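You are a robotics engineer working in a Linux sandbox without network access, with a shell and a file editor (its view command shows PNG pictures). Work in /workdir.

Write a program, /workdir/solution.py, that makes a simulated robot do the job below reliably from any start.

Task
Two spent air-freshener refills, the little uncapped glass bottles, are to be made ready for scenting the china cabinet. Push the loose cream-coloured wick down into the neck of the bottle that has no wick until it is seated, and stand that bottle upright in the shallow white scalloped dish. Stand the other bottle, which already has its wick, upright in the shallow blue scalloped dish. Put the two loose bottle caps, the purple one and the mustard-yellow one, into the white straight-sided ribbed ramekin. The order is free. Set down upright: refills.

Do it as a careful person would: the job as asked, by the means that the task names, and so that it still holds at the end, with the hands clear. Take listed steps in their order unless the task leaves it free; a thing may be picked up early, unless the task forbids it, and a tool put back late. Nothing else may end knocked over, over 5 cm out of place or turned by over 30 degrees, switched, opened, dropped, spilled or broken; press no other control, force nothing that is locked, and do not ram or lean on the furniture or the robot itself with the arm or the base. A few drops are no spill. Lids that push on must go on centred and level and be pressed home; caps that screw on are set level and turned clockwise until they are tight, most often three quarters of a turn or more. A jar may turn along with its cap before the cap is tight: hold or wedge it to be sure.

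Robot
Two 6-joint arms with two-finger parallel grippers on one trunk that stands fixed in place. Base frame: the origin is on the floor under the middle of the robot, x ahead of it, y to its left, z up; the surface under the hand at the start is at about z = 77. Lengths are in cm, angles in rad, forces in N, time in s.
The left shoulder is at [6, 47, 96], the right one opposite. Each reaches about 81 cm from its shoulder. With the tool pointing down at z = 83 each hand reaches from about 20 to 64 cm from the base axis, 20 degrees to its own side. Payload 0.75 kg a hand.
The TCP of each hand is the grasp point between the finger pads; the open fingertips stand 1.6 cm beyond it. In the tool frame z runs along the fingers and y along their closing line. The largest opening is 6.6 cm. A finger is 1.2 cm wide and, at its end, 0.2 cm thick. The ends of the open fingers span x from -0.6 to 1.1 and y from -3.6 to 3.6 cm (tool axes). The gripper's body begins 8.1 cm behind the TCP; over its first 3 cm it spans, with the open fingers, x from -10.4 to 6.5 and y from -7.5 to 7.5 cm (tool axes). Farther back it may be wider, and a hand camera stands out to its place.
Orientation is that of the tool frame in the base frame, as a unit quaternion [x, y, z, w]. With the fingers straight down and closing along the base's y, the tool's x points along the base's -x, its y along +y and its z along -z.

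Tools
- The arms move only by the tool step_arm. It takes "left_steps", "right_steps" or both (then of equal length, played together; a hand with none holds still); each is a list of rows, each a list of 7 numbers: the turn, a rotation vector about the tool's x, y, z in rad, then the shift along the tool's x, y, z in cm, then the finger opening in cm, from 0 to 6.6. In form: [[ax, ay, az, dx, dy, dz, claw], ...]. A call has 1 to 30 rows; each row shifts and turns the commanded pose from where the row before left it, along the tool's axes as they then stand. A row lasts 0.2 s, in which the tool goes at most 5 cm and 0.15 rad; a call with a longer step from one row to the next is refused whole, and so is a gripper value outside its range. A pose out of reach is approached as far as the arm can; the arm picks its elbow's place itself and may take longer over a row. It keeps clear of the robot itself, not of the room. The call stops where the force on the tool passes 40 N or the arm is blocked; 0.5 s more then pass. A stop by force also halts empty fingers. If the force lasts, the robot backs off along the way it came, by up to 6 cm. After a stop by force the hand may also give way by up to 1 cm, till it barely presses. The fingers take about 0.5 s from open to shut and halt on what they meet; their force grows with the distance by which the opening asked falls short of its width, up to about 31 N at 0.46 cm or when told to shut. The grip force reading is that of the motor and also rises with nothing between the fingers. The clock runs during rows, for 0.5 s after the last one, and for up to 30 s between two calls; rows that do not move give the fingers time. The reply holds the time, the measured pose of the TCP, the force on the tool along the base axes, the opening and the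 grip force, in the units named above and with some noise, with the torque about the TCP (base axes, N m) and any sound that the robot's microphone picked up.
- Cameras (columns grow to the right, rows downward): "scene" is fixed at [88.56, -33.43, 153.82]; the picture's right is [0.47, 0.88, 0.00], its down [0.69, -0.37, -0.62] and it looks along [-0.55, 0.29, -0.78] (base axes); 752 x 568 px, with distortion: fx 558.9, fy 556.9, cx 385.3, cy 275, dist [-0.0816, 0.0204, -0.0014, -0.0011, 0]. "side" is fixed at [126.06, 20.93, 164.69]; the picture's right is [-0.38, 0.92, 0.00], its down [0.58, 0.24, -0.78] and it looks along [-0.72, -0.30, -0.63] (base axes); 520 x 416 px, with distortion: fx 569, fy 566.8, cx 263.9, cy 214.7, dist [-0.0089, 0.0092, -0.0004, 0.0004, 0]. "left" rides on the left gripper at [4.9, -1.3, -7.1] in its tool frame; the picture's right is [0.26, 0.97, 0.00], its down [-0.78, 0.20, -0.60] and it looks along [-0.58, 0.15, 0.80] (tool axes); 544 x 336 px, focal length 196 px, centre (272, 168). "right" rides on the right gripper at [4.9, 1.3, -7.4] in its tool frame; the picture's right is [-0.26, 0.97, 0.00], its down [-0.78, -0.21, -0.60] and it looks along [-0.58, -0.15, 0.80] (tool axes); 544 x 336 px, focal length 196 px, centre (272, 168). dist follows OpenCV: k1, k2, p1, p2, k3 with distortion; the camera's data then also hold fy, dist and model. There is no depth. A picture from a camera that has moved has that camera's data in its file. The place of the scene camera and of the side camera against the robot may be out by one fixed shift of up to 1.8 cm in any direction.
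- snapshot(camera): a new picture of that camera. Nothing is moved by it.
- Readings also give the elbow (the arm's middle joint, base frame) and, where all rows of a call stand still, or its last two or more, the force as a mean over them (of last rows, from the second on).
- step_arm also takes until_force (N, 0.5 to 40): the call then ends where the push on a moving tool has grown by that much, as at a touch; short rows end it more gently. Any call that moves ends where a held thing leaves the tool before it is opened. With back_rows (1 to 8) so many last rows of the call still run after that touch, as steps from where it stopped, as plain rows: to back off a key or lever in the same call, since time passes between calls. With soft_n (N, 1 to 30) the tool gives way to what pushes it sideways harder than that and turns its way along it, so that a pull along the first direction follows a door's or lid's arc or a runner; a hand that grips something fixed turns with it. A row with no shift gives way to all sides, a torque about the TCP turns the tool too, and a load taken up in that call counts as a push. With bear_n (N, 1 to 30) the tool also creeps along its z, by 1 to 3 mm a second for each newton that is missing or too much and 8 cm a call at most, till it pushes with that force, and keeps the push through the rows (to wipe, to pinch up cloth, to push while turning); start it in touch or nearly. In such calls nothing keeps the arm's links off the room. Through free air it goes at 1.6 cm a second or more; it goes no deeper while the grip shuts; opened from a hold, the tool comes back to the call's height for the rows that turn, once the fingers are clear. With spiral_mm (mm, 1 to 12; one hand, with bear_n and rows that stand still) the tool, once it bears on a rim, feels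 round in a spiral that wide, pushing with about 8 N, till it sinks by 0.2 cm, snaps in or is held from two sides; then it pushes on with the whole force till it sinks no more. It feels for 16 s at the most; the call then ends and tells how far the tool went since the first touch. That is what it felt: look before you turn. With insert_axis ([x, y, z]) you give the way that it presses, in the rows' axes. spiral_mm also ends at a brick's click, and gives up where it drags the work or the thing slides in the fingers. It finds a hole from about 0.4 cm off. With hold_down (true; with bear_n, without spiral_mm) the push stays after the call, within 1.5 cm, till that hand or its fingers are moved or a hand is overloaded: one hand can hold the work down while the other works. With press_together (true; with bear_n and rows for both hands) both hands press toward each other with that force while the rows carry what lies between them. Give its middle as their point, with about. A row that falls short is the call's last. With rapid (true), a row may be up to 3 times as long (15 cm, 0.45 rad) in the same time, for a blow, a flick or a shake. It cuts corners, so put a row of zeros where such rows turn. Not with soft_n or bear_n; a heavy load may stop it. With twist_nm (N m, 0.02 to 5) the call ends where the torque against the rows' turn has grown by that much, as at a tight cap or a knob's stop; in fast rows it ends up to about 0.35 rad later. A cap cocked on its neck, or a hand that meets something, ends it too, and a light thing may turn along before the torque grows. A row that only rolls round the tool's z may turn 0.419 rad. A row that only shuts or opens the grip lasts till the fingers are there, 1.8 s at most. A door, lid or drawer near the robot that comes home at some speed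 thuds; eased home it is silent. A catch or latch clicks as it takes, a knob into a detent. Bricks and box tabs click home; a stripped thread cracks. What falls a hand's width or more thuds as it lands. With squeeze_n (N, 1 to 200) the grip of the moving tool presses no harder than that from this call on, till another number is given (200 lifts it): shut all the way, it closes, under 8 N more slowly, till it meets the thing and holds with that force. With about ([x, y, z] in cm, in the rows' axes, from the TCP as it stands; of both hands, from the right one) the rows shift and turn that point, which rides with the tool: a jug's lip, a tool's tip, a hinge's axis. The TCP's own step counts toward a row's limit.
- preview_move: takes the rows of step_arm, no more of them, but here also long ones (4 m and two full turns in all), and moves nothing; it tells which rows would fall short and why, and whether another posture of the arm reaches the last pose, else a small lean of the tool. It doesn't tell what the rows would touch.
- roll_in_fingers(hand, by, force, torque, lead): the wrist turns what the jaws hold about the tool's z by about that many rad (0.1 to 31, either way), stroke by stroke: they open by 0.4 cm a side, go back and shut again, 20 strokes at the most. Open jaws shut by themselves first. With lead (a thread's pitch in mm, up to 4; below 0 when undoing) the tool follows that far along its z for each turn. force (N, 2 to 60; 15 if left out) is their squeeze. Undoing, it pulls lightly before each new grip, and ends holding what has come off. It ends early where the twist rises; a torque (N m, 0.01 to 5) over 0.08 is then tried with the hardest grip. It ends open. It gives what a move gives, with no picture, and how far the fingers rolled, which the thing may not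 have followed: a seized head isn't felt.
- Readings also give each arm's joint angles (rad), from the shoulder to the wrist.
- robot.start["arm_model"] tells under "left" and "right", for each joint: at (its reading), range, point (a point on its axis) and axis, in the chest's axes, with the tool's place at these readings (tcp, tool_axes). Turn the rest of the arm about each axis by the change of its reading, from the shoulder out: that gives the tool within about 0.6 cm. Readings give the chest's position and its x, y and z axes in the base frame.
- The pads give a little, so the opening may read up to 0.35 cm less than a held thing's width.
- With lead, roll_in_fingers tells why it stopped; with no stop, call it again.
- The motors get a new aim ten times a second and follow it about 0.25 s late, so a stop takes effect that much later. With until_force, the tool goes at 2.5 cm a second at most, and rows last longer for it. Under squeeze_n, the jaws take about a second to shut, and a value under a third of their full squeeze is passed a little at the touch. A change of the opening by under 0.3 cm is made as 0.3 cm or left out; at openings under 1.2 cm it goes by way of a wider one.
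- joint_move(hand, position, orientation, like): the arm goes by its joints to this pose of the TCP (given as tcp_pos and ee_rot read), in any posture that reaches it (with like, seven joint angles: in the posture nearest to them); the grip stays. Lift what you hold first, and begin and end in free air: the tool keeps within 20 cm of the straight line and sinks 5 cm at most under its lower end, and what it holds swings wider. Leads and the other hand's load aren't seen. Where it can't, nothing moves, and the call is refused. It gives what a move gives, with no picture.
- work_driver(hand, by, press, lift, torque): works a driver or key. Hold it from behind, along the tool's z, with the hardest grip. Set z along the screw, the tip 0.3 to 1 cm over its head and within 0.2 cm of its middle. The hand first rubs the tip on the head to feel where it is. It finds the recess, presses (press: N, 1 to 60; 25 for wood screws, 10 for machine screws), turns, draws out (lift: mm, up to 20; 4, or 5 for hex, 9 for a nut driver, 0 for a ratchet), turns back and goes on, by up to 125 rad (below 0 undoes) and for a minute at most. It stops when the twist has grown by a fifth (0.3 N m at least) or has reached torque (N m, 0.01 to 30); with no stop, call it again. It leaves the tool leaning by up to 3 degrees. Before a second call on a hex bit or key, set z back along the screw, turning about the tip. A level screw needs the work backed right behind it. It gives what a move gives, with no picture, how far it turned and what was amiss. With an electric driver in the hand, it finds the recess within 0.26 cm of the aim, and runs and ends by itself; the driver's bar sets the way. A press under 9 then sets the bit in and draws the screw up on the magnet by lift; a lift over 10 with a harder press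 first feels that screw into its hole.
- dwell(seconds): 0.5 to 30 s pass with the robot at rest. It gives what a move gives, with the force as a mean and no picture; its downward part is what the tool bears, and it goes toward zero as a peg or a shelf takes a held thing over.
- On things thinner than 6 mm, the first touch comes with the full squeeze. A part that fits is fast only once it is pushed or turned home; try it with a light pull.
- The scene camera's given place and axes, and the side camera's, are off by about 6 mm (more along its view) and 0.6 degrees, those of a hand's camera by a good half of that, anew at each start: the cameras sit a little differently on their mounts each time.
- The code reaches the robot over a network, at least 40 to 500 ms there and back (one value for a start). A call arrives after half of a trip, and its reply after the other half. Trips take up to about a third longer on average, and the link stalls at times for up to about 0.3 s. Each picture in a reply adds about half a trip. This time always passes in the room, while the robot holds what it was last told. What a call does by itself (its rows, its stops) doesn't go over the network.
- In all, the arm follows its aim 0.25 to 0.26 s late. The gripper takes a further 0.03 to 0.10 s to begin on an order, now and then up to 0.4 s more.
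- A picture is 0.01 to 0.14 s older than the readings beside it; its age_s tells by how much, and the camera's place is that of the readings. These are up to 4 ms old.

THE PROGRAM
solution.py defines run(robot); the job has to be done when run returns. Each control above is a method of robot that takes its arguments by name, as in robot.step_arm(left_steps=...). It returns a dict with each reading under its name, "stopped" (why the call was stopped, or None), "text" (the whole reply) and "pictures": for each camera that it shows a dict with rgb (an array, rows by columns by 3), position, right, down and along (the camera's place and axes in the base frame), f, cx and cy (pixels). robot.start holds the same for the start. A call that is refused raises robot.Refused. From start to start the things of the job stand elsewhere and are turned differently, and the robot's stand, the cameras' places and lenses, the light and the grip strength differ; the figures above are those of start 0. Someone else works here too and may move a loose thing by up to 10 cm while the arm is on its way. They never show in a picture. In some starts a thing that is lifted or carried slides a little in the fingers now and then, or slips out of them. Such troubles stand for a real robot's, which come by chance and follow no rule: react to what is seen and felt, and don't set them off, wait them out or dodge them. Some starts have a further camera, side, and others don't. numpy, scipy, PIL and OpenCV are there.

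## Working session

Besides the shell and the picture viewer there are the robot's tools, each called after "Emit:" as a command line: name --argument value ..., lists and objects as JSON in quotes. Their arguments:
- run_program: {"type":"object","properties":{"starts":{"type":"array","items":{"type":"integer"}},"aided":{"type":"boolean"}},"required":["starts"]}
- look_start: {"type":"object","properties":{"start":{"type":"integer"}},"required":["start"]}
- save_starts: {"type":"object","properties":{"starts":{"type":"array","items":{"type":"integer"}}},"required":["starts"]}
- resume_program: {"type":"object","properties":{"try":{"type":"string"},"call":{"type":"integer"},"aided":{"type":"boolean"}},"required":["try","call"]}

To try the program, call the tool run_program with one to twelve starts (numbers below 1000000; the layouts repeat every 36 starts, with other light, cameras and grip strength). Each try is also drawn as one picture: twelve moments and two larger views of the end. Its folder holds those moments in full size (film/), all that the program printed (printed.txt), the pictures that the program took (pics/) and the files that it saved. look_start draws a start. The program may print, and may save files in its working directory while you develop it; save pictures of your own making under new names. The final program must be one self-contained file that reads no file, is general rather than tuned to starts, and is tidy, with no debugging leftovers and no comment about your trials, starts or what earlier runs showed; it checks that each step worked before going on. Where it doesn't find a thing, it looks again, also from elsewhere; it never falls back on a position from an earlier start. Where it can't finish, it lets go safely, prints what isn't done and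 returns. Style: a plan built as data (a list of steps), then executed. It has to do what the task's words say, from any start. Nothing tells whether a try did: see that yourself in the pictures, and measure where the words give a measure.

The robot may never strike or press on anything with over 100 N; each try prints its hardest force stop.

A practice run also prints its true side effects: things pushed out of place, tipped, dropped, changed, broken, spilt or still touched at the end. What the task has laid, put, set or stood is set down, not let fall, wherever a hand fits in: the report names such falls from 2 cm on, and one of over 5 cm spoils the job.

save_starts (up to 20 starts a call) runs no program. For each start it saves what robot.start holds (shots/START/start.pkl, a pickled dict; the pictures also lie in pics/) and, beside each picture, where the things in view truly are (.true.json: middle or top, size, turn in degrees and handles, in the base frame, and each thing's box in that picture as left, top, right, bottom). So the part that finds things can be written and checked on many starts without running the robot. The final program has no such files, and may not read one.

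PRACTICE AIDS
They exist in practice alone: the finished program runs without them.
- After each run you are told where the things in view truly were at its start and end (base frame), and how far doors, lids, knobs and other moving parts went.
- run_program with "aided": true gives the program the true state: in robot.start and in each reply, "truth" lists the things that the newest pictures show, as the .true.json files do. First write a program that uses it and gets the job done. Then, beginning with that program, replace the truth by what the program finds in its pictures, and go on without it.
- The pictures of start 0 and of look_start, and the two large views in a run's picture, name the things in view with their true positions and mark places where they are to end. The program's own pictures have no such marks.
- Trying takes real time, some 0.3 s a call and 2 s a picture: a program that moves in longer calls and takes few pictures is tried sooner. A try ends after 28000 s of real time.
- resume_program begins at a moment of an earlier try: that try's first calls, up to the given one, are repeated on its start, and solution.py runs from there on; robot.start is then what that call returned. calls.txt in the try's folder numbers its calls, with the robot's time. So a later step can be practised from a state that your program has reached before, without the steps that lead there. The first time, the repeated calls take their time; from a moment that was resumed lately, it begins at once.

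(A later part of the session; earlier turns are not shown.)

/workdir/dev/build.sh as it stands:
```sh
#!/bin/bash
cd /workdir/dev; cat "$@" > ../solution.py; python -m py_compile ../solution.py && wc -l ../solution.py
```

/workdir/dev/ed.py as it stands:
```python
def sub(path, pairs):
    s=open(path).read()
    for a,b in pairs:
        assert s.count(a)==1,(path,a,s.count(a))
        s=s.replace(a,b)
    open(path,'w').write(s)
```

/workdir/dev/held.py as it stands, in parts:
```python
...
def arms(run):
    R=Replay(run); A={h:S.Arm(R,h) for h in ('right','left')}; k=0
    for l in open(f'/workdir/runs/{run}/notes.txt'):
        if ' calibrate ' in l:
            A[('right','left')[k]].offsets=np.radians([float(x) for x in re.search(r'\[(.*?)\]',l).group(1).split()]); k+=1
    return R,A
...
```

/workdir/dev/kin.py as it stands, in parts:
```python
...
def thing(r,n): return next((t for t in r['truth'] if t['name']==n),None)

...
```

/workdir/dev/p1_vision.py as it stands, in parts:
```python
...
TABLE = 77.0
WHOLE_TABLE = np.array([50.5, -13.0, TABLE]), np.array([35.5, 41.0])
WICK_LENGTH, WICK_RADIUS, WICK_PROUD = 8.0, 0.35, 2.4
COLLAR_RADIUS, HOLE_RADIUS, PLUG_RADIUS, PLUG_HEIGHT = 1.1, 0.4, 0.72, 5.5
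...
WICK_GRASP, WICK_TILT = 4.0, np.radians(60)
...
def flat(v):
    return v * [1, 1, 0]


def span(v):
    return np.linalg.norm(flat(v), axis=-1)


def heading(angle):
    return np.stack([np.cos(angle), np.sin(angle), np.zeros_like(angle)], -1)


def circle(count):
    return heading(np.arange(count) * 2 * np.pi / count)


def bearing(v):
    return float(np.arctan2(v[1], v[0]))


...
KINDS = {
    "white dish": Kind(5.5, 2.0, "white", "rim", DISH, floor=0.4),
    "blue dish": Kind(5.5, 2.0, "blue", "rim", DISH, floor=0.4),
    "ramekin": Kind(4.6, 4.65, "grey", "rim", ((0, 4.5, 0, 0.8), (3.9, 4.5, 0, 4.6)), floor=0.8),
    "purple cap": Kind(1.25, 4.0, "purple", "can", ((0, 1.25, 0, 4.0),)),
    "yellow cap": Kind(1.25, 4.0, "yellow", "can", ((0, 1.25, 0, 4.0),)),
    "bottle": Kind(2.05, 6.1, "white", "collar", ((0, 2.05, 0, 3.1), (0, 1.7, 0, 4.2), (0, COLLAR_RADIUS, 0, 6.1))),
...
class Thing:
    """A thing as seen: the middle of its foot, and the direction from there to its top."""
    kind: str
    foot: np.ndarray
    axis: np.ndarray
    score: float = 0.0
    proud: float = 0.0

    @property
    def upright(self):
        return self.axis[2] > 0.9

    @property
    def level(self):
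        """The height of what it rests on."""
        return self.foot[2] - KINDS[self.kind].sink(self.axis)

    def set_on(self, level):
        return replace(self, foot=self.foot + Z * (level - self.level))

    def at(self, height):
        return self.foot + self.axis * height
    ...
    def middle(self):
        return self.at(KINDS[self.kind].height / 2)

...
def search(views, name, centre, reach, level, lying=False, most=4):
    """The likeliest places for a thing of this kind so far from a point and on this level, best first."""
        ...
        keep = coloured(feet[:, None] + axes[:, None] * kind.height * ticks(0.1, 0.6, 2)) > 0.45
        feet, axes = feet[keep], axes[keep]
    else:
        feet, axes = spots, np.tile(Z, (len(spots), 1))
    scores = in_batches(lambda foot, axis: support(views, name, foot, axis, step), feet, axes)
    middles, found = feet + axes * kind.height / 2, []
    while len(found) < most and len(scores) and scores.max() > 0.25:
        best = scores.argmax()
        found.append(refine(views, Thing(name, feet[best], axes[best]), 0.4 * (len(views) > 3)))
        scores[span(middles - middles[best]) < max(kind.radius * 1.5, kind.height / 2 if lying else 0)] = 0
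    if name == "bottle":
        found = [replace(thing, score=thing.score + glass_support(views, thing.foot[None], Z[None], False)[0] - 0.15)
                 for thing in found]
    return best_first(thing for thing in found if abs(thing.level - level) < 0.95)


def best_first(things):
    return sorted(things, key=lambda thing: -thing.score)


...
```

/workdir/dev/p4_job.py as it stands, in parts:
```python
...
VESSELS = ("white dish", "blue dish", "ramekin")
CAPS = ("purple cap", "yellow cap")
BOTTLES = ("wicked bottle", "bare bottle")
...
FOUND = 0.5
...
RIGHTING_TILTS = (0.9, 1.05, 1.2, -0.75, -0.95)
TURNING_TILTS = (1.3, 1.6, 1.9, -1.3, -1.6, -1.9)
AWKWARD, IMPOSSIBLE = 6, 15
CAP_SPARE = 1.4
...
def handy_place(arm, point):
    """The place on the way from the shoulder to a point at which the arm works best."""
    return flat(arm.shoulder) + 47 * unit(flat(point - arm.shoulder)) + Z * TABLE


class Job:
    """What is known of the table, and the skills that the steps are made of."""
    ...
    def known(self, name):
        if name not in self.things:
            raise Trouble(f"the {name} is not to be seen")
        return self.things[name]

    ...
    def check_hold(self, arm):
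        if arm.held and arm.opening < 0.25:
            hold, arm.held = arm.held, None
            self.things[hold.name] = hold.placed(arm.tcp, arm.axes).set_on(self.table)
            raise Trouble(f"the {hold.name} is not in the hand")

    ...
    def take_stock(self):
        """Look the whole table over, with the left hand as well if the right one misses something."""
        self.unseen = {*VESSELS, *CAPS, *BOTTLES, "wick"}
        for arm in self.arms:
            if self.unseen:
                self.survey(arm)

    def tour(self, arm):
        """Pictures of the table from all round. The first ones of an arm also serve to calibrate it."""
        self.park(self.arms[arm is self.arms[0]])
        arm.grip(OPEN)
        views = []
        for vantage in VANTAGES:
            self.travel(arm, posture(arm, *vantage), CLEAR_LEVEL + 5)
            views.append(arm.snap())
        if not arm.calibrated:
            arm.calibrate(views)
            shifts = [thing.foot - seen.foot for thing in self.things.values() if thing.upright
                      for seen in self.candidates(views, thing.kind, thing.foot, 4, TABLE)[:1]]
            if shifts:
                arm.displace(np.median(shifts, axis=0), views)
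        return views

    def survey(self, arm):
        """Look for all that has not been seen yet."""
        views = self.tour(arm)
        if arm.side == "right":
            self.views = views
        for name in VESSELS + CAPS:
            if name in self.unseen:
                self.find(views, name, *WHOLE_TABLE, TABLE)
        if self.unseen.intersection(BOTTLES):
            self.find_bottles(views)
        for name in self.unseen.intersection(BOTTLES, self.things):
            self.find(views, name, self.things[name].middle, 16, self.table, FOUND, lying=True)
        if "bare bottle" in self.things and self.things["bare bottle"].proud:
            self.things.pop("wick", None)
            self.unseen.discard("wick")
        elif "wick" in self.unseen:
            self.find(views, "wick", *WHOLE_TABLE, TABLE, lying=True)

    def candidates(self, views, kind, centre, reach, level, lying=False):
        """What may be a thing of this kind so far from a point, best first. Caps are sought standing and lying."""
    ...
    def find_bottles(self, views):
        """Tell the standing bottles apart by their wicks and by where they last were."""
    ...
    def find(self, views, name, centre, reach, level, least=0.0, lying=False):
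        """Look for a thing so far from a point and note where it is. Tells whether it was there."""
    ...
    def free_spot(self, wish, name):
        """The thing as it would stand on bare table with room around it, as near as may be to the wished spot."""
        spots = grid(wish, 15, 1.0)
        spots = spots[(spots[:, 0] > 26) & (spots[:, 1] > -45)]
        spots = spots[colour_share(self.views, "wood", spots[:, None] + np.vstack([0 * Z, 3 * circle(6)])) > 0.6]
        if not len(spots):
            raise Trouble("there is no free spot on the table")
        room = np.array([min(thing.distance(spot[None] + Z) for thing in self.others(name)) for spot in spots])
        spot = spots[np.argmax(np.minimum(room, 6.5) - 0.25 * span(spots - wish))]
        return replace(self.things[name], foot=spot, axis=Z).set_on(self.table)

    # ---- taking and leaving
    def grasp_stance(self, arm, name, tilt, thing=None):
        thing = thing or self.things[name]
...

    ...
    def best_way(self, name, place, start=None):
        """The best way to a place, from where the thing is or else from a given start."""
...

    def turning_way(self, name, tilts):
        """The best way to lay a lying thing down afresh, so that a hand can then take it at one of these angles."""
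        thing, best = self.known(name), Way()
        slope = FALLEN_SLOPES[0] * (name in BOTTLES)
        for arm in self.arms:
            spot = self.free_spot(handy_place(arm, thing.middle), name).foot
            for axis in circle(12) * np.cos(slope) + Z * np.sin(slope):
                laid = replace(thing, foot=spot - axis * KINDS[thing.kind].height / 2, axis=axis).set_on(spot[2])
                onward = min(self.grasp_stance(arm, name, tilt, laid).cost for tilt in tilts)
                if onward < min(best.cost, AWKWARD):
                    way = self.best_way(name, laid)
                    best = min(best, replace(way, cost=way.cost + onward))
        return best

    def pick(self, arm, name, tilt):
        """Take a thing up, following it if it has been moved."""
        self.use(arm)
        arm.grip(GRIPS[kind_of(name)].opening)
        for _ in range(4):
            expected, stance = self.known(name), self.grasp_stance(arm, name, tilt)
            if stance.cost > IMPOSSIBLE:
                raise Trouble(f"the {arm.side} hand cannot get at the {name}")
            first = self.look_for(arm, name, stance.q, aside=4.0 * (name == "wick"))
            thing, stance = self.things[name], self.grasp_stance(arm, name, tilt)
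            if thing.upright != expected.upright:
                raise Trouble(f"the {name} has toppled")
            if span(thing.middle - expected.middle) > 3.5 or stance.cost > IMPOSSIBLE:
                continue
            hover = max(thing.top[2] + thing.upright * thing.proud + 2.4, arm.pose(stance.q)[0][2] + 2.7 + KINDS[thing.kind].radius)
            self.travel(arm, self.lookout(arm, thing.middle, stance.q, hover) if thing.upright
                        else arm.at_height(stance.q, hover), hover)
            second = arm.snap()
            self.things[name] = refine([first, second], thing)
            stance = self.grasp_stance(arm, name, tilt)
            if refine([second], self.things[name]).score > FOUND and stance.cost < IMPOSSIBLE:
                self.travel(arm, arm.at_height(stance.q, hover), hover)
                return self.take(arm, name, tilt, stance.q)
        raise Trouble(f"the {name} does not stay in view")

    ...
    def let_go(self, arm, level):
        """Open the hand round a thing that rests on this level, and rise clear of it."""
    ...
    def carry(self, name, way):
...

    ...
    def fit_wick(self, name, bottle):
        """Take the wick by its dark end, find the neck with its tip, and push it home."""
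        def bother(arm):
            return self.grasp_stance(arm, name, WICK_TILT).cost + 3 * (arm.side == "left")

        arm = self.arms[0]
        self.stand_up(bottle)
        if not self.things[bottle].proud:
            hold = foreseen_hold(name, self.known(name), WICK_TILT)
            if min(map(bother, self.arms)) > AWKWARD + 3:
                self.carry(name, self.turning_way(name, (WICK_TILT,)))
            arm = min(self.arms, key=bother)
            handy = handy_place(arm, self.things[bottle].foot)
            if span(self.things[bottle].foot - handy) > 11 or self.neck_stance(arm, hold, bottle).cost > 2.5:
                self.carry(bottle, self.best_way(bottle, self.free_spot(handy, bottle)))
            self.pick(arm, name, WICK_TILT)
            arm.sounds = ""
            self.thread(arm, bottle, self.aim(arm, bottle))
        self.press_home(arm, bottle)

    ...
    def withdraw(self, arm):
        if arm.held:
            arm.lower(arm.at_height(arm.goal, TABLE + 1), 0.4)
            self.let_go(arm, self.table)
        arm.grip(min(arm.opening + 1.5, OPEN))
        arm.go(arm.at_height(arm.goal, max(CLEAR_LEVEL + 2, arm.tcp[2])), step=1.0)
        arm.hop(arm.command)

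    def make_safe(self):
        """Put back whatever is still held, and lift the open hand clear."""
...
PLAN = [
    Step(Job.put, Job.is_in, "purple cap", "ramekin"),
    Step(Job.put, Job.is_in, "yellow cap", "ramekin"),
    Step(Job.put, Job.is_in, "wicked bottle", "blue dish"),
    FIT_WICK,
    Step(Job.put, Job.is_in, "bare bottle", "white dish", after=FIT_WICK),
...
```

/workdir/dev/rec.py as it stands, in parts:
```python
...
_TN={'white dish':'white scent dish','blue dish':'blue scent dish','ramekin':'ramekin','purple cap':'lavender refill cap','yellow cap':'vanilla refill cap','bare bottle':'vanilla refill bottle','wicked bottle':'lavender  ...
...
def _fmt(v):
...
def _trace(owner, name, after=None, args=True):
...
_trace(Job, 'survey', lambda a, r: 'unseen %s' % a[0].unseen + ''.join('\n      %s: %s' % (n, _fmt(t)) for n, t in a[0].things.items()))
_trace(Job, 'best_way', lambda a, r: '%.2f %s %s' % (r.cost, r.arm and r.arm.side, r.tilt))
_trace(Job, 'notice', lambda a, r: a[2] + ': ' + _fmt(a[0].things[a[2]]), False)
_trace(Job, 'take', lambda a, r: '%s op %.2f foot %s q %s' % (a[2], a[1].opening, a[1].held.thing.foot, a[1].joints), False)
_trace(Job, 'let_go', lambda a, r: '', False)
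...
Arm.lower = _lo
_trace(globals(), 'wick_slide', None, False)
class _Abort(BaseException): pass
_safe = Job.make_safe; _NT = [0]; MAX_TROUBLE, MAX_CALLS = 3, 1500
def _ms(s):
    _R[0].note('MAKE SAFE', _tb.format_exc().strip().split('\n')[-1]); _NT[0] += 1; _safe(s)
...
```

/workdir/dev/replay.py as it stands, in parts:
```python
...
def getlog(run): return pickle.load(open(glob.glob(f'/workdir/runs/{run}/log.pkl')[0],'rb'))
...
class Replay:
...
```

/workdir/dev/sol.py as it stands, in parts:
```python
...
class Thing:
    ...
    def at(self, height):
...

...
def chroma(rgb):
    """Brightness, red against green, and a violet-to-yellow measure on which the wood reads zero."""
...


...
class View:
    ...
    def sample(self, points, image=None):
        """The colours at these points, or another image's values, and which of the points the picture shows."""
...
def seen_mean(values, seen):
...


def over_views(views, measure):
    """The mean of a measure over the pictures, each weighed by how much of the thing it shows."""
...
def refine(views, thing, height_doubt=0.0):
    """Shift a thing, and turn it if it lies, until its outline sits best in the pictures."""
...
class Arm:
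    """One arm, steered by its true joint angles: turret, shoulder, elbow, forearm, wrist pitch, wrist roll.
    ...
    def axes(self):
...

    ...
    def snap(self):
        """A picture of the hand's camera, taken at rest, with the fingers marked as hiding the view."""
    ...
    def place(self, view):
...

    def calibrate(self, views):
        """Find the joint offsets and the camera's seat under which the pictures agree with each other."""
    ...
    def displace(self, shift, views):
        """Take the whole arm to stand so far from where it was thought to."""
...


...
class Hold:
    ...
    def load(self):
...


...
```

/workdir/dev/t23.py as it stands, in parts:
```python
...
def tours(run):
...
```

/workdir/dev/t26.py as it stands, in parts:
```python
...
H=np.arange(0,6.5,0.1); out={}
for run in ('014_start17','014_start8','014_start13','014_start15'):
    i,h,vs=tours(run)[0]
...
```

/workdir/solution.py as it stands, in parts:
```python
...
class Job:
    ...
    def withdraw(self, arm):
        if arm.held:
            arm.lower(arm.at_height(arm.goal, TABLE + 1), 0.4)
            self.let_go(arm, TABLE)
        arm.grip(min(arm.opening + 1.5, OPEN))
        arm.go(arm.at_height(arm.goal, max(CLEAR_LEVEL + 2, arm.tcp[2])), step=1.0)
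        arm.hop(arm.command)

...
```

```bash
cd /workdir/dev; cat > exp_res2.py <<'E'


# ---- development only: when resuming, the bottles are known to have been near where they are
_init = Job.__init__
def _init2(s, robot):
    _init(s, robot)
    if robot.start['time'] > 1:
        T = {t['name']: t for t in robot.start['truth']}
        for n in BOTTLES:
            c = np.array(T[_TN[n]]['centre']); w = np.array(T[_TN[n].split()[0] + ' wick']['centre']); on = np.linalg.norm(w - c) < 2.5
            s.things[n] = Thing('bottle', flat(c) + [2, 2, 77], Z, 1.0, WICK_PROUD * on)
            if n == 'bare bottle': s.seated = bool(on)
        PLAN[:] = [p for p in PLAN if p.thing in BOTTLES and T[_TN[p.thing]]['tilt'] > 30]
        PLAN[:] = [replace(p, after=None) for p in PLAN]
Job.__init__ = _init2
def _run3(robot):
    job = Job(robot); job.take_stock()
    for step in PLAN:
        for _ in range(2):
            try: step.skill(job, step.thing, step.goal); break
            except Trouble as t: print('Trouble', t); job.make_safe(); job.take_stock()
_run = _run3
E
python - <<'E'
from ed import sub
sub('rec.py',[("_trace(globals(), 'wick_slide', None, False)","""_trace(globals(), 'wick_slide', None, False)
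_trace(globals(), 'slid_bottle', None, False)
_trace(Job, 'turning_way', lambda a, r: '%.2f %s %s %s' % (r.cost, r.arm and r.arm.side, r.tilt, _fmt(r.place)), False)
_trace(Job, 'carry', lambda a, r: '%s %s %s %s' % (a[1], a[2].arm.side, a[2].tilt, _fmt(a[2].place)), False)"""),
("_trace(Job, 'best_way', lambda a, r: '%.2f %s %s' % (r.cost, r.arm and r.arm.side, r.tilt))","_trace(Job, 'best_way', lambda a, r: '%.2f %s %s' % (r.cost, r.arm and r.arm.side, r.tilt))"),
("'%s op %.2f foot %s q %s' % (a[2], a[1].opening, a[1].held.thing.foot, a[1].joints)","'%s op %.2f foot %s tilt %.2f q %s' % (a[2], a[1].opening, a[1].held.thing.foot, a[1].held.tilt, a[1].joints)")])
E
./build.sh p1_vision.py p2_arm.py p3_plan.py p4_job.py rec.py exp_res2.py
python - <<'E'
from replay import *
for run,c in (('013_start33',400),('013_start5',268),('012_start9',168)):
    st,log=getlog(run)
    for i in range(c-2,c+5): print(run,i+1,log[i][0],[t['name'] for t in log[i][2].get('truth',[]) if 'bottle' in t['name'] or 'wick' in t['name']],log[i][2].get('right_tcp_pos'))
E
```

```text
1871 ../solution.py
013_start33 399 step_arm ['vanilla refill bottle', 'lavender refill bottle', 'vanilla wick', 'lavender wick'] [48.48, -28.56, 80.83]
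013_start33 400 step_arm ['vanilla refill bottle', 'lavender refill bottle', 'vanilla wick', 'lavender wick'] [48.08, -28.64, 87.98]
013_start33 401 step_arm ['vanilla refill bottle', 'lavender refill bottle', 'vanilla wick', 'lavender wick'] [46.79, -30.99, 89.77]
013_start33 402 dwell ['vanilla refill bottle', 'lavender refill bottle', 'vanilla wick', 'lavender wick'] [46.83, -30.93, 89.89]
013_start33 403 snapshot ['vanilla refill bottle', 'lavender refill bottle', 'vanilla wick', 'lavender wick'] None
013_start33 404 step_arm ['vanilla refill bottle', 'lavender refill bottle', 'vanilla wick', 'lavender wick'] [38.7, -31.88, 98.7]
013_start33 405 dwell ['vanilla refill bottle', 'lavender refill bottle', 'vanilla wick', 'lavender wick'] [38.62, -31.87, 98.78]
013_start5 267 step_arm ['vanilla refill bottle', 'lavender refill bottle', 'vanilla wick', 'lavender wick'] [42.1, -26.77, 79.42]
013_start5 268 step_arm ['vanilla refill bottle', 'lavender refill bottle', 'vanilla wick', 'lavender wick'] [41.99, -27.08, 86.68]
013_start5 269 step_arm ['vanilla refill bottle', 'lavender refill bottle', 'vanilla wick', 'lavender wick'] [41.34, -30.64, 88.68]
013_start5 270 dwell ['vanilla refill bottle', 'lavender refill bottle', 'vanilla wick', 'lavender wick'] [41.37, -30.63, 88.73]
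013_start5 271 snapshot ['vanilla refill bottle', 'lavender refill bottle', 'vanilla wick', 'lavender wick'] None
013_start5 272 step_arm ['vanilla refill bottle', 'lavender refill bottle', 'vanilla wick', 'lavender wick'] [33.6, -32.72, 97.56]
013_start5 273 dwell ['vanilla refill bottle', 'lavender refill bottle', 'vanilla wick', 'lavender wick'] [33.54, -32.74, 97.55]
012_start9 167 step_arm ['vanilla refill bottle', 'lavender refill bottle', 'lavender wick', 'vanilla wick'] [42.63, 10.76, 84.5]
012_start9 168 step_arm ['vanilla refill bottle', 'lavender refill bottle', 'lavender wick', 'vanilla wick'] [42.53, 10.79, 88.94]
012_start9 169 step_arm ['vanilla refill bottle', 'lavender refill bottle', 'lavender wick', 'vanilla wick'] [42.47, 10.9, 89.14]
012_start9 170 step_arm ['vanilla refill bottle', 'lavender refill bottle', 'lavender wick', 'vanilla wick'] [39.76, 8.62, 89.0]
012_start9 171 dwell ['vanilla refill bottle', 'lavender refill bottle', 'lavender wick', 'vanilla wick'] [39.68, 8.61, 88.99]
012_start9 172 snapshot ['vanilla refill bottle', 'lavender refill bottle', 'lavender wick', 'vanilla wick'] None
012_start9 173 step_arm ['vanilla refill bottle', 'lavender refill bottle', 'lavender wick', 'vanilla wick'] [30.58, 9.86, 98.09]
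```

```bash
cd /workdir/dev; cat > t28.py <<'E'
from t23 import *
from replay import Replay
import time
R=Replay('014_start8'); job=Job(R); i,h,vs=tours('014_start8')[0]; job.views=vs; job.arms[0].calibrated=True
for n in VESSELS+CAPS: job.find(vs,n,*WHOLE_TABLE,TABLE)
job.unseen=set(BOTTLES); job.find_bottles(vs); job.find(vs,'wick',*WHOLE_TABLE,TABLE,lying=True)
for n,t in job.things.items(): print(n,t.foot,'%.2f'%t.score)
def w(x): return '%5.1f %s %s'%(x.cost,x.arm and x.arm.side[0],x.tilt)
for name,slope in (('bare bottle',-0.31),('yellow cap',0),('wick',0)):
    keep=job.things[name]
    for p in ((40,-30),(58,-32),(30,-3)):
        for a in np.arange(0,360,45):
            axis=heading(np.radians(a))*np.cos(slope)+Z*np.sin(slope)
            job.things[name]=th=replace(keep,foot=np.array([*p,77.])-axis*KINDS[keep.kind].height/2,axis=axis).set_on(job.table)
            t=time.time()
            if name=='wick':
                c=[job.grasp_stance(arm,name,WICK_TILT).cost for arm in job.arms]; s='%5.1f %5.1f'%tuple(c); need=min(c[0],c[1]+3)>9; tl=(WICK_TILT,)
            else:
                way=min(job.best_way(name,job.free_spot(handy_place(arm,th.middle),name)) for arm in job.arms); s=w(way); need=way.cost>9; tl=RIGHTING_TILTS
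            if need:
                x=job.turning_way(name,tl); s+=' | turn '+w(x)+(' %s %.0f'%(x.place.middle[:2],np.degrees(bearing(x.place.axis))) if x.arm else '')
            print(name,p,a,s,'%.1fs'%(time.time()-t))
    job.things[name]=keep
E
python t28.py
```

```text
white dish [ 68.15 -21.76  76.29] 0.77
blue dish [33.12 11.61 76.71] 0.96
ramekin [54.86 -3.39 76.5 ] 0.89
purple cap [ 32.51 -22.95  77.  ] 0.91
yellow cap [ 61.1  -35.35  76.65] 0.93
bare bottle [ 54.26 -16.49  76.64] 1.06
wicked bottle [ 45.13 -13.45  76.81] 1.00
wick [ 38.12 -23.52  77.41] 0.99
bare bottle (40, -30) 0   7.2 r -0.95 0.3s
bare bottle (40, -30) 45   inf None None | turn   0.6 r 1.3 [ 48.04 -25.98] -60 0.6s
bare bottle (40, -30) 90   7.2 r -0.95 0.3s
bare bottle (40, -30) 135   inf None None | turn   0.6 r 1.9 [ 48.04 -25.98] -60 0.7s
bare bottle (40, -30) 180   inf None None | turn   0.6 r 1.9 [ 48.04 -25.98] -60 0.6s
bare bottle (40, -30) 225   9.5 r -0.95 | turn   0.6 r 1.9 [ 48.04 -25.98] -60 0.6s
bare bottle (40, -30) 270   7.2 r -0.95 0.3s
bare bottle (40, -30) 315   7.2 r -0.95 0.3s
bare bottle (58, -32) 0   inf None None | turn   1.6 r 1.9 [ 51.16 -33.97] 90 0.6s
bare bottle (58, -32) 45   inf None None | turn   inf None None 0.7s
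bare bottle (58, -32) 90   inf None None | turn   1.6 r 1.6 [ 51.16 -33.97] 90 0.6s
bare bottle (58, -32) 135   7.2 r -0.95 0.3s
bare bottle (58, -32) 180  10.0 r -0.95 | turn   2.4 r 1.6 [ 51.16 -33.97] 90 0.7s
bare bottle (58, -32) 225   inf None None | turn   inf None None 0.8s
bare bottle (58, -32) 270   inf None None | turn   1.0 r 1.9 [ 51.16 -33.97] 90 0.7s
bare bottle (58, -32) 315   inf None None | turn   0.6 r 1.9 [ 51.16 -33.97] 90 0.6s
bare bottle (30, -3) 0   inf None None | turn   0.6 r 1.6 [28.51 -5.74] 0 0.4s
bare bottle (30, -3) 45   8.2 l -0.95 0.3s
bare bottle (30, -3) 90   inf None None | turn   0.6 r 1.9 [28.51 -5.74] 0 0.5s
bare bottle (30, -3) 135   7.6 r -0.95 0.2s
bare bottle (30, -3) 180   inf None None | turn   0.6 r 1.9 [28.51 -5.74] 0 0.6s
bare bottle (30, -3) 225   9.8 r -0.95 | turn   0.6 r 1.9 [28.51 -5.74] 0 0.5s
bare bottle (30, -3) 270   8.2 r -0.95 0.3s
bare bottle (30, -3) 315   7.2 r -0.95 0.3s
yellow cap (40, -30) 0   0.5 r 1.05 0.3s
yellow cap (40, -30) 45   0.5 r 1.05 0.3s
yellow cap (40, -30) 90   1.0 r 1.05 0.3s
yellow cap (40, -30) 135   0.5 r 1.05 0.3s
yellow cap (40, -30) 180   3.0 r 0.9 0.3s
yellow cap (40, -30) 225   3.9 r -0.75 0.3s
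yellow cap (40, -30) 270   0.6 r 1.05 0.3s
yellow cap (40, -30) 315   0.5 r 1.05 0.3s
yellow cap (58, -32) 0   inf None None | turn   0.0 r 1.6 [ 51.16 -33.97] 60 0.6s
yellow cap (58, -32) 45   inf None None | turn   0.0 r 1.6 [ 51.16 -33.97] 60 0.6s
yellow cap (58, -32) 90   5.1 r 1.2 0.3s
yellow cap (58, -32) 135   0.5 r 1.05 0.3s
yellow cap (58, -32) 180   1.4 r 1.05 0.3s
yellow cap (58, -32) 225   1.0 r 1.05 0.3s
yellow cap (58, -32) 270   0.5 r 1.05 0.3s
yellow cap (58, -32) 315   5.1 r 1.2 0.3s
yellow cap (30, -3) 0   0.9 r 1.05 0.2s
yellow cap (30, -3) 45   1.2 l 1.05 0.3s
yellow cap (30, -3) 90   1.8 l 1.05 0.3s
yellow cap (30, -3) 135   2.3 r -0.95 0.2s
yellow cap (30, -3) 180   inf None None | turn   0.0 r 1.6 [28.51 -5.74] 0 0.6s
yellow cap (30, -3) 225   5.4 r 1.2 0.2s
yellow cap (30, -3) 270   1.2 r 1.05 0.2s
yellow cap (30, -3) 315   1.4 r -0.75 0.2s
wick (40, -30) 0   0.0   inf 0.0s
wick (40, -30) 45   0.0   inf 0.0s
wick (40, -30) 90   0.0   inf 0.0s
wick (40, -30) 135   2.6   inf 0.0s
wick (40, -30) 180   8.4   inf 0.0s
wick (40, -30) 225  21.0   inf | turn   0.1 r 1.6 [ 48.04 -25.98] -60 0.3s
wick (40, -30) 270   0.1   inf 0.0s
wick (40, -30) 315   0.0   inf 0.0s
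wick (58, -32) 0   inf   inf | turn   0.3 r 1.9 [ 51.16 -33.97] 120 0.3s
wick (58, -32) 45   inf   inf | turn   2.1 r 1.9 [ 51.16 -33.97] 120 0.4s
wick (58, -32) 90  15.8   inf | turn   0.2 r 1.3 [ 51.16 -33.97] -60 0.3s
wick (58, -32) 135   0.0   inf 0.0s
wick (58, -32) 180   0.9   inf 0.0s
wick (58, -32) 225   2.4   inf 0.0s
wick (58, -32) 270  19.8   inf | turn   0.3 r 1.9 [ 51.16 -33.97] 120 0.4s
wick (58, -32) 315   inf   inf | turn   0.0 r 1.6 [ 51.16 -33.97] 120 0.3s
wick (30, -3) 0   0.1   inf 0.0s
wick (30, -3) 45   inf   0.3 0.0s
wick (30, -3) 90   inf   1.3 0.0s
wick (30, -3) 135  14.0  14.7 | turn   0.0 r 1.3 [28.51 -5.74] 0 0.2s
wick (30, -3) 180  30.5  30.4 | turn   0.0 r 1.6 [28.51 -5.74] 0 0.2s
wick (30, -3) 225  30.8   inf | turn   0.0 r 1.6 [28.51 -5.74] 0 0.2s
wick (30, -3) 270   0.7   inf 0.0s
wick (30, -3) 315  13.4   inf | turn   0.0 r 1.3 [28.51 -5.74] 0 0.2s
```

```bash
cd /workdir/dev; python - <<'E'
from ed import sub
sub('p4_job.py',[
('''    @property
    def table(self):
        """The height of the table as the cameras see it."""
        return np.median([self.things[name].level for name in VESSELS if name in self.things] or TABLE)

''',''),
('.set_on(self.table)\n            raise','.set_on(TABLE)\n            raise'),
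('16, self.table, FOUND','16, TABLE, FOUND'),
('''        spot = spots[np.argmax(np.minimum(room, 6.5) - 0.25 * span(spots - wish))]
        return replace(self.things[name], foot=spot, axis=Z).set_on(self.table)
''','''        return replace(self.things[name], foot=spots[np.argmax(np.minimum(room, 6.5) - 0.25 * span(spots - wish))], axis=Z)
'''),
('self.let_go(arm, self.table)','self.let_go(arm, TABLE)'),
('''            shifts = [thing.foot - seen.foot for thing in self.things.values() if thing.upright
                      for seen in self.candidates(views, thing.kind, thing.foot, 4, TABLE)[:1]]
            if shifts:
                arm.displace(np.median(shifts, axis=0), views)
        return views
''','''            arm.displace(self.mismatch(views), views)
        return views

    def mismatch(self, views):
        """The shift that squares an arm's first pictures with the things seen before, or else with the table's height."""
        shifts = [thing.foot - seen.foot for thing in self.things.values() if thing.upright
                  for seen in self.candidates(views, thing.kind, thing.foot, 4, TABLE)[:1]] \\
            or [Z * (TABLE - seen.level) for name in VESSELS + CAPS for seen in search(views, name, *WHOLE_TABLE, TABLE)[:1]
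                if seen.score > FOUND]
        return np.median(shifts or [0 * Z], axis=0)
'''),
('''    def turning_way(self, name, tilts):
        """The best way to lay a lying thing down afresh, so that a hand can then take it at one of these angles."""
''','''    def turning_way(self, name, onward):
        """The best way to lay a lying thing down afresh, given what it costs to go on from each way that it may lie."""
'''),
('''name).foot
            for axis in circle(12) * np.cos(slope) + Z * np.sin(slope):
                laid = replace(thing, foot=spot - axis * KINDS[thing.kind].height / 2, axis=axis).set_on(spot[2])
                onward = min(self.grasp_stance(arm, name, tilt, laid).cost for tilt in tilts)
                if onward < min(best.cost, AWKWARD):
                    way = self.best_way(name, laid)
                    best = min(best, replace(way, cost=way.cost + onward))
''','''name).foot
            for axis in circle(12) * np.cos(slope) + Z * np.sin(slope):
                laid = replace(thing, foot=spot - axis * KINDS[thing.kind].height / 2, axis=axis).set_on(TABLE)
                way = self.best_way(name, laid)
                if way.cost < best.cost:
                    best = min(best, replace(way, cost=way.cost + onward(laid)))
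'''),
('''        for _ in range(4):
            thing = self.known(name)
            if thing.upright:
                return
            way = min(self.best_way(name, self.free_spot(handy_place(arm, thing.middle), name)) for arm in self.arms)
            self.carry(name, way if way.cost < AWKWARD + 3 else min(way, self.turning_way(name, RIGHTING_TILTS)))
''','''        for _ in range(4):
            if self.known(name).upright:
                return
            spots = [self.free_spot(handy_place(arm, self.things[name].middle), name) for arm in self.arms]
            way = min(self.best_way(name, spot) for spot in spots)
            if way.cost > AWKWARD:
                way = min(way, self.turning_way(name, lambda laid: 2 + min(self.best_way(name, spot, laid).cost for spot in spots)))
            self.carry(name, way)
'''),
('''        def bother(arm):
            return self.grasp_stance(arm, name, WICK_TILT).cost + 3 * (arm.side == "left")
''','''        def bother(arm, wick=None):
            return self.grasp_stance(arm, name, WICK_TILT, wick).cost + 3 * (arm.side == "left")
'''),
('''> AWKWARD + 3:
                self.carry(name, self.turning_way(name, (WICK_TILT,)))
''','''> AWKWARD:
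                self.carry(name, self.turning_way(name, lambda laid: min(bother(arm, laid) for arm in self.arms)))
'''),
('AWKWARD, IMPOSSIBLE = 6, 15','AWKWARD, IMPOSSIBLE = 8, 15'),
])
sub('t28.py',[("for n in VESSELS+CAPS: job.find","""for v in vs: v.position=v.position+Z*0.4
for n in VESSELS+CAPS: job.find"""),('job.table','TABLE'),
("need=min(c[0],c[1]+3)>9; tl=(WICK_TILT,)","need=min(c[0],c[1]+3)>8; tl=lambda laid: job.grasp_stance(job.arms[0],name,WICK_TILT,laid).cost"),
("way=min(job.best_way(name,job.free_spot(handy_place(arm,th.middle),name)) for arm in job.arms); s=w(way); need=way.cost>9; tl=RIGHTING_TILTS",
 "spots=[job.free_spot(handy_place(arm,th.middle),name) for arm in job.arms]; way=min(job.best_way(name,p_) for p_ in spots); s=w(way); need=way.cost>8; tl=lambda laid: 2+min(job.best_way(name,p_,laid).cost for p_ in spots)"),
("(('bare bottle',-0.31),('yellow cap',0),('wick',0))","(('bare bottle',-0.31),)")])
E
cat p1_vision.py p2_arm.py p3_plan.py p4_job.py > sol.py; python t28.py
```

```text
white dish [ 68.16 -21.77  76.67] 0.77
blue dish [32.92 12.03 76.68] 0.93
ramekin [54.87 -3.37 76.88] 0.89
purple cap [ 32.5  -22.95  77.37] 0.91
yellow cap [ 61.12 -35.34  77.05] 0.93
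bare bottle [ 54.27 -16.48  77.03] 1.06
wicked bottle [ 45.14 -13.45  77.19] 1.00
wick [ 38.09 -16.5   77.33] 0.94
bare bottle (40, -30) 0   3.6 r 1.2 0.3s
bare bottle (40, -30) 45   3.6 r 1.2 0.3s
bare bottle (40, -30) 90   3.6 r 1.2 0.3s
bare bottle (40, -30) 135   inf None None | turn   5.6 r 1.9 [ 48.04 -25.98] -60 2.5s
bare bottle (40, -30) 180   4.6 r 1.2 0.3s
bare bottle (40, -30) 225   6.5 r -0.95 0.3s
bare bottle (40, -30) 270   3.6 r 1.2 0.3s
bare bottle (40, -30) 315   3.6 r 1.2 0.3s
bare bottle (58, -32) 0   inf None None | turn   6.5 r 1.9 [ 51.16 -33.97] 90 2.4s
bare bottle (58, -32) 45   inf None None | turn   inf None None 0.6s
bare bottle (58, -32) 90   inf None None | turn   6.7 r 1.6 [ 51.16 -33.97] 90 2.4s
bare bottle (58, -32) 135   3.6 r 1.2 0.3s
bare bottle (58, -32) 180   8.0 r -0.95 | turn   7.3 r 1.6 [ 51.16 -33.97] 90 2.5s
bare bottle (58, -32) 225   inf None None | turn   inf None None 0.8s
bare bottle (58, -32) 270   inf None None | turn   6.0 r 1.9 [ 51.16 -33.97] 90 2.5s
bare bottle (58, -32) 315   inf None None | turn   5.6 r 1.9 [ 51.16 -33.97] 90 2.3s
bare bottle (30, -3) 0   4.1 r 1.2 0.2s
bare bottle (30, -3) 45   4.7 l -0.95 0.2s
bare bottle (30, -3) 90   7.0 l -0.95 0.2s
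bare bottle (30, -3) 135   4.0 r -0.95 0.3s
bare bottle (30, -3) 180   inf None None | turn   5.6 r 1.9 [28.51 -5.74] 0 2.9s
bare bottle (30, -3) 225   6.3 r -0.95 0.3s
bare bottle (30, -3) 270   4.2 r 1.2 0.2s
bare bottle (30, -3) 315   3.7 r -0.95 0.2s
```

```bash
cd /workdir/dev; ls ../runs | tr '\n' ' '; cat > t29.py <<'E'
"""cache the first tours"""
from replay import *
import sol as S, os
for run in sys.argv[1:]:
    if os.path.exists(f'/tmp/tour_{run}.pkl'): continue
    R=Replay(run); a=S.Arm(R,'right'); V=[]
    for i,(n,kw,r) in enumerate(R.log):
        if n=='snapshot':
            R.i=i-1; V.append(a.snap())
            if len(V)==14: break
    a.calibrate(V); job=S.Job(R); d=job.mismatch(V); a.displace(d,V)
    T={t['name']:t for t in R.start.get('truth',[])}
    for n,kw,r in R.log[:i]:
        for t in r.get('truth') or []: T[t['name']]=t
    for v in V: v.grains={}
    pickle.dump((V,T),open(f'/tmp/tour_{run}.pkl','wb')); print(run,d,flush=True)
E
(python t29.py $(ls ../runs | grep "^01[14]") &  python t29.py $(ls ../runs | grep "^01[023]"); wait)
```

```text
003_start0 004_start0 004_start1 005_start1 006_start1 006_start2 006_start3 006_start7 007_start1 007_start2 007_start20 007_start25 007_start3 007_start4 007_start5 007_start6 008_start1 008_start20 008_start25 008_start5 009_start1 009_start5 010_start14 010_start2 010_start20 010_start33 010_start5 010_start9 011_start1 011_start14 011_start2 011_start20 011_start5 011_start9 012_start1 012_start10 012_start11 012_start12 012_start33 012_start9 013_start1 013_start11 013_start33 013_start5 013_start9 014_start13 014_start15 014_start16 014_start17 014_start18 014_start8 015_start18 016_start18 010_start14 [ 0.   0.  -0.4]
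011_start1 [0.   0.   0.18]
011_start14 [ 0.    0.   -0.11]
010_start2 [ 0.    0.   -0.27]
011_start2 [ 0.    0.   -0.33]
010_start20 [0.   0.   0.14]
011_start20 [0.   0.   0.14]
010_start33 [ 0.    0.   -0.28]
011_start5 [ 0.    0.   -0.18]
010_start5 [ 0.    0.   -0.09]
011_start9 [ 0.    0.   -0.36]
010_start9 [ 0.    0.   -0.17]
014_start13 [ 0.    0.   -0.25]
012_start1 [0. 0. 0.]
014_start15 [ 0.    0.   -0.29]
012_start10 [0.   0.   0.27]
014_start16 [ 0.    0.   -0.69]
012_start11 [ 0.    0.   -0.37]
014_start17 [ 0.    0.   -0.01]
012_start12 [ 0.    0.   -0.31]
014_start18 [ 0.    0.   -0.17]
012_start33 [ 0.    0.   -0.31]
014_start8 [0.   0.   0.35]
012_start9 [ 0.    0.   -0.24]
013_start1 [ 0.    0.   -0.02]
013_start11 [ 0.    0.   -0.53]
013_start33 [ 0.   0.  -0.1]
013_start5 [0.   0.   0.14]
013_start9 [ 0.    0.   -0.26]
```

```bash
cd /workdir/dev; cat > t30.py <<'E'
from sol import *
import pickle,glob
np.set_printoptions(suppress=True,precision=2,linewidth=200)
seen=set()
for f in sorted(glob.glob('/tmp/tour_*.pkl')):
    st=f.split('start')[1]
    if st in seen: continue
    seen.add(st)
    V,T=pickle.load(open(f,'rb')); c=np.array(T['vanilla wick']['centre'])
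    ws=search(V,'wick',c,6,TABLE,True); w=ws[0]
    fl=refine(V,replace(w,foot=w.at(7.0),axis=-w.axis),0.4)
    prof=[]
    for h in np.arange(-0.5,8.6,0.5):
        prof.append(over_views(V,lambda v:(lambda r:(seen_mean(chroma(r[0])[0],r[1]),r[1]))(v.sample(w.at(h)[None]))))
    print(st[:-4].rjust(2),'yaw %4.0f'%T['vanilla wick']['yaw'],'dir %4.0f'%np.degrees(bearing(w.axis)),'off',(w.middle-c),'sc %.2f flipped %.2f'%(w.score,fl.score),' '.join('%3.0f'%p for p in prof))
E
python t30.py
```

```text
14 yaw  180 dir   90 off [-0.9   0.19  0.09] sc 1.00 flipped 0.93  62 109 190 197 198 206 211 206 216 221 219 222 221 182 142 106  75  73  68
 2 yaw  180 dir   89 off [ 0.73 -0.77  0.14] sc 1.00 flipped 0.94  50 101 168 173 174 176 181 180 189 194 193 190 188 155 119  87  60  58  51
20 yaw -180 dir   91 off [-0.16  0.5   0.14] sc 0.99 flipped 0.94  91 156 246 248 250 250 253 254 255 256 252 255 256 236 199 146 106 102  88
33 yaw  180 dir   90 off [ 0.41 -0.33  0.14] sc 0.99 flipped 0.93  63 115 192 184 204 207 215 215 217 222 224 225 226 195 152 111  80  73  70
 5 yaw  180 dir   91 off [0.24 0.54 0.19] sc 0.99 flipped 0.92  66 112 206 212 217 221 225 222 230 235 236 236 235 212 167 120  95  86  70
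 9 yaw -180 dir   89 off [ 1.1  -1.13  0.2 ] sc 0.99 flipped 0.92  53 100 171 175 178 182 185 185 184 189 188 190 192 163 126  95  70  67  54
 1 yaw  180 dir   91 off [0.01 0.92 0.21] sc 0.99 flipped 0.93  58 111 185 188 197 203 209 209 215 216 215 218 220 191 149 107  70  73  64
10 yaw  180 dir   90 off [-0.39  0.19  0.28] sc 0.99 flipped 0.95  50  97 145 144 146 155 164 173 182 184 182 182 184 156 114  84  56  53  58
11 yaw  180 dir   90 off [-0.78 -0.25  0.18] sc 0.99 flipped 0.92  50  93 159 162 166 170 173 171 178 186 182 183 187 158 121  88  67  76  52
12 yaw -180 dir   89 off [ 0.51 -0.96  0.4 ] sc 1.00 flipped 0.94  48 104 170 176 189 182 186 183 190 199 204 204 198 161 117  87  57  58  51
13 yaw  180 dir   89 off [ 0.6  -0.62  0.31] sc 1.00 flipped 0.91  52 101 172 179 182 192 199 193 202 206 201 204 209 173 130  97  68  69  62
15 yaw -180 dir   89 off [ 0.6  -0.43  0.2 ] sc 1.00 flipped 0.93  49  95 165 166 170 178 178 172 179 187 186 186 191 147 121  88  74  63  49
16 yaw -180 dir   90 off [-0.21  0.01  0.27] sc 0.99 flipped 0.93  44  87 144 146 152 156 157 154 162 164 160 163 167 135 102  74  55  53  48
17 yaw  180 dir   89 off [-0.19 -0.51  0.24] sc 1.00 flipped 0.90  60 117 193 194 199 202 204 205 212 219 214 219 220 187 147 106  77  75  69
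18 yaw  180 dir   90 off [ 0.09 -0.12  0.28] sc 1.00 flipped 0.92  57 107 173 179 179 189 192 190 195 199 204 204 207 167 129  99  72  68  60
 8 yaw -180 dir   91 off [-0.93  0.48  0.42] sc 0.99 flipped 0.94  64 107 196 205 211 216 224 223 220 227 232 228 230 193 143 103  84  72  77
```

```bash
cd /workdir/dev; python - <<'E'
from ed import sub
sub('p1_vision.py',[
('''        found.append(refine(views, Thing(name, feet[best], axes[best]), 0.4 * (len(views) > 3)))
''','''        guesses = [Thing(name, feet[best], axes[best])]
        if kind.outline == "rod":
            guesses.append(Thing(name, guesses[0].at(WICK_PALE), -axes[best]))
        found.append(best_first(refine(views, guess, 0.4 * (len(views) > 3)) for guess in guesses)[0])
'''),
('WICK_LENGTH, WICK_RADIUS, WICK_PROUD = 8.0, 0.35, 2.4','WICK_LENGTH, WICK_PALE, WICK_RADIUS, WICK_PROUD = 8.0, 6.8, 0.35, 2.4'),
])
E
cat p1_vision.py p2_arm.py p3_plan.py p4_job.py > sol.py; cat > t31.py <<'E'
"""the first survey on the cached tours"""
from sol import *
from replay import Replay
import pickle,glob,time,sys
np.set_printoptions(suppress=True,precision=2,linewidth=200)
TN={'white dish':'white scent dish','blue dish':'blue scent dish','ramekin':'ramekin','purple cap':'lavender refill cap','yellow cap':'vanilla refill cap','bare bottle':'vanilla refill bottle','wicked bottle':'lavender refill bottle','wick':'vanilla wick'}
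R=Replay('014_start8')
for f in sorted(glob.glob('/tmp/tour_*.pkl'))[int(sys.argv[1])::2]:
    V,T=pickle.load(open(f,'rb')); job=Job(R); job.tour=lambda arm:V; job.unseen=set(TN); t=time.time(); job.survey(job.arms[0])
    off={n:job.things[n].middle-T[TN[n]]['centre'] for n in job.things}; m=np.median(list(off.values()),0)
    print(f[10:-4],job.unseen or '',m,' '.join('%s %.2f/%.1f'%(''.join(w[:2] for w in n.split()),job.things[n].score,np.linalg.norm(off[n]-m)) for n in off),'%.0f'%np.degrees(bearing(job.things['wick'].axis)),'%.0fs'%(time.time()-t))
E
(python t31.py 0 & python t31.py 1; wait)
```

```text
010_start2  [ 0.84 -0.83  0.08] whdi 0.89/0.1 bldi 0.97/0.4 ra 0.78/0.5 puca 0.87/0.1 yeca 0.82/0.6 babo 1.24/0.5 wibo 1.10/0.1 wi 1.00/0.1 89 19s
010_start33  [ 0.4  -0.25  0.05] whdi 0.82/0.0 bldi 1.00/0.2 ra 0.80/0.3 puca 0.91/0.1 yeca 0.89/0.2 wibo 1.13/0.0 babo 1.09/0.1 wi 0.99/0.1 90 20s
010_start9  [ 1.15 -1.22  0.06] whdi 0.70/0.7 bldi 0.99/0.8 ra 0.75/0.5 puca 0.84/0.7 yeca 0.93/0.6 babo 1.22/0.3 wibo 1.04/0.1 wi 0.99/0.2 89 17s
011_start14  [-1.02  0.35  0.05] whdi 0.87/0.1 bldi 1.00/0.2 ra 0.79/0.1 puca 0.91/0.1 yeca 0.87/0.2 babo 1.16/0.1 wibo 1.14/0.1 wi 1.00/0.3 90 20s
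011_start20  [-0.26  0.74  0.03] whdi 0.91/0.3 bldi 0.96/0.4 ra 0.77/0.4 puca 0.92/0.3 yeca 0.89/0.2 babo 1.15/0.3 wibo 1.00/0.1 wi 0.99/0.4 91 23s
011_start9  [ 1.29 -1.11  0.02] whdi 0.69/0.6 bldi 0.98/0.7 ra 0.72/0.5 puca 0.83/0.7 yeca 0.93/0.6 babo 1.18/0.3 wibo 1.03/0.1 wi 0.99/0.1 89 19s
012_start10  [-0.42  0.39  0.08] whdi 0.95/0.2 bldi 1.00/0.2 ra 0.87/0.3 puca 0.91/0.1 yeca 0.84/0.1 babo 1.24/0.2 wibo 1.11/0.1 wi 0.99/0.3 90 20s
012_start12  [ 0.53 -1.09  0.07] whdi 0.81/0.3 bldi 1.00/0.5 ra 0.93/0.5 puca 0.90/0.4 yeca 0.90/0.4 babo 1.20/0.3 wibo 1.00/0.2 wi 1.00/0.4 89 18s
012_start9  [ 1.14 -1.28  0.01] whdi 0.72/0.5 bldi 0.97/0.6 ra 0.73/0.5 puca 0.83/0.7 yeca 0.93/0.5 babo 1.19/0.3 wibo 0.98/0.1 wi 0.99/0.2 89 17s
013_start11  [-0.71 -0.14  0.08] whdi 0.72/0.3 bldi 1.00/0.2 ra 0.65/0.1 puca 0.87/0.2 yeca 0.91/0.1 babo 1.16/0.2 wibo 0.97/0.1 wi 0.99/0.1 90 17s
013_start5  [0.13 0.76 0.1 ] whdi 0.85/0.5 bldi 0.98/0.5 ra 0.92/0.4 puca 0.87/0.3 yeca 0.91/0.4 babo 1.19/0.4 wibo 1.10/0.1 wi 0.99/0.2 91 19s
014_start13  [ 0.59 -0.63  0.04] whdi 0.98/0.1 bldi 0.95/0.3 ra 0.81/0.3 puca 0.89/0.2 yeca 0.93/0.2 babo 1.25/0.2 wibo 1.02/0.1 wi 1.00/0.3 89 17s
014_start16  [-0.25  0.17  0.07] whdi 0.95/0.1 bldi 1.00/0.3 ra 0.92/0.0 puca 0.91/0.2 yeca 0.79/0.3 babo 1.11/0.1 wibo 1.05/0.1 wi 0.99/0.3 90 18s
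014_start18  [ 0.12 -0.09  0.07] whdi 0.95/0.1 bldi 1.00/0.2 ra 0.87/0.2 puca 0.90/0.1 yeca 0.87/0.2 babo 1.21/0.1 wibo 1.16/0.0 wi 1.00/0.2 90 19s
010_start14  [-0.95  0.35  0.05] whdi 0.87/0.1 bldi 1.00/0.4 ra 0.79/0.2 puca 0.91/0.2 yeca 0.86/0.3 wibo 1.12/0.1 babo 1.11/0.0 wi 1.00/0.2 90 21s
010_start20  [-0.2   0.75 -0.02] whdi 0.92/0.3 bldi 0.94/0.4 ra 0.78/0.4 puca 0.91/0.3 yeca 0.89/0.2 babo 1.17/0.3 wibo 1.02/0.1 wi 0.99/0.3 91 24s
010_start5  [0.19 0.75 0.03] whdi 0.82/0.5 bldi 0.97/0.5 ra 0.93/0.4 puca 0.89/0.2 yeca 0.90/0.4 babo 1.20/0.4 wibo 1.09/0.1 wi 0.99/0.3 91 20s
011_start1  [0.   1.32 0.09] whdi 0.83/0.6 bldi 0.96/0.7 ra 0.86/0.7 puca 0.86/0.5 yeca 0.91/0.1 babo 1.18/0.4 wibo 1.13/0.2 wi 0.99/0.4 91 21s
011_start2  [ 0.79 -0.81  0.05] whdi 0.90/0.2 bldi 0.97/0.3 ra 0.79/0.4 puca 0.86/0.2 yeca 0.83/0.6 babo 1.23/0.6 wibo 1.08/0.0 wi 0.99/0.2 89 17s
011_start5  [0.2  0.77 0.03] whdi 0.82/0.5 bldi 0.97/0.5 ra 0.92/0.4 puca 0.88/0.2 yeca 0.90/0.4 babo 1.16/0.4 wibo 1.09/0.2 wi 0.99/0.2 91 22s
012_start1  [-0.09  1.29  0.  ] whdi 0.82/0.4 bldi 0.96/0.6 ra 0.89/0.7 puca 0.85/0.5 yeca 0.92/0.2 babo 1.18/0.4 wibo 1.11/0.2 wi 1.00/0.4 92 21s
012_start11  [-0.73 -0.17  0.03] whdi 0.72/0.1 bldi 0.99/0.1 ra 0.65/0.2 puca 0.88/0.1 yeca 0.90/0.1 babo 1.17/0.1 wibo 0.98/0.1 wi 0.99/0.2 90 18s
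012_start33  [ 0.4  -0.24  0.08] whdi 0.83/0.1 bldi 1.00/0.2 ra 0.76/0.2 puca 0.84/0.1 yeca 0.89/0.1 wibo 1.09/0.0 babo 1.08/0.1 wi 0.99/0.2 90 21s
013_start1  [-0.05  1.27  0.01] whdi 0.81/0.5 bldi 0.95/0.7 ra 0.89/0.7 puca 0.84/0.5 yeca 0.92/0.2 babo 1.17/0.4 wibo 1.09/0.1 wi 1.00/0.4 92 19s
013_start33  [ 0.4  -0.26  0.13] whdi 0.83/0.1 bldi 1.00/0.2 ra 0.78/0.3 puca 0.84/0.1 yeca 0.90/0.1 wibo 1.10/0.1 babo 1.09/0.1 wi 0.99/0.2 90 17s
013_start9  [ 1.16 -1.21  0.01] whdi 0.73/0.5 bldi 0.97/0.7 ra 0.71/0.5 puca 0.85/0.6 yeca 0.93/0.5 babo 1.18/0.3 wibo 1.04/0.0 wi 0.99/0.2 89 15s
014_start15  [ 0.64 -0.45 -0.01] whdi 0.84/0.3 bldi 1.00/0.3 ra 0.83/0.2 puca 0.94/0.2 yeca 0.84/0.1 babo 1.24/0.2 wibo 1.02/0.1 wi 1.00/0.2 89 17s
014_start17  [-0.17 -0.47 -0.01] whdi 0.78/0.2 bldi 0.98/0.2 ra 0.93/0.2 puca 0.90/0.2 yeca 0.93/0.2 babo 1.19/0.1 wibo 1.02/0.1 wi 1.00/0.2 89 21s
014_start8  [-0.91  0.62 -0.01] whdi 0.77/0.4 bldi 0.90/0.4 ra 0.89/0.2 puca 0.91/0.4 yeca 0.93/0.2 babo 1.06/0.0 wibo 1.00/0.2 wi 0.99/0.4 91 20s
```

```bash
cd /workdir/dev; ./build.sh p1_vision.py p2_arm.py p3_plan.py p4_job.py rec.py exp_res2.py
```

```text
1874 ../solution.py
```

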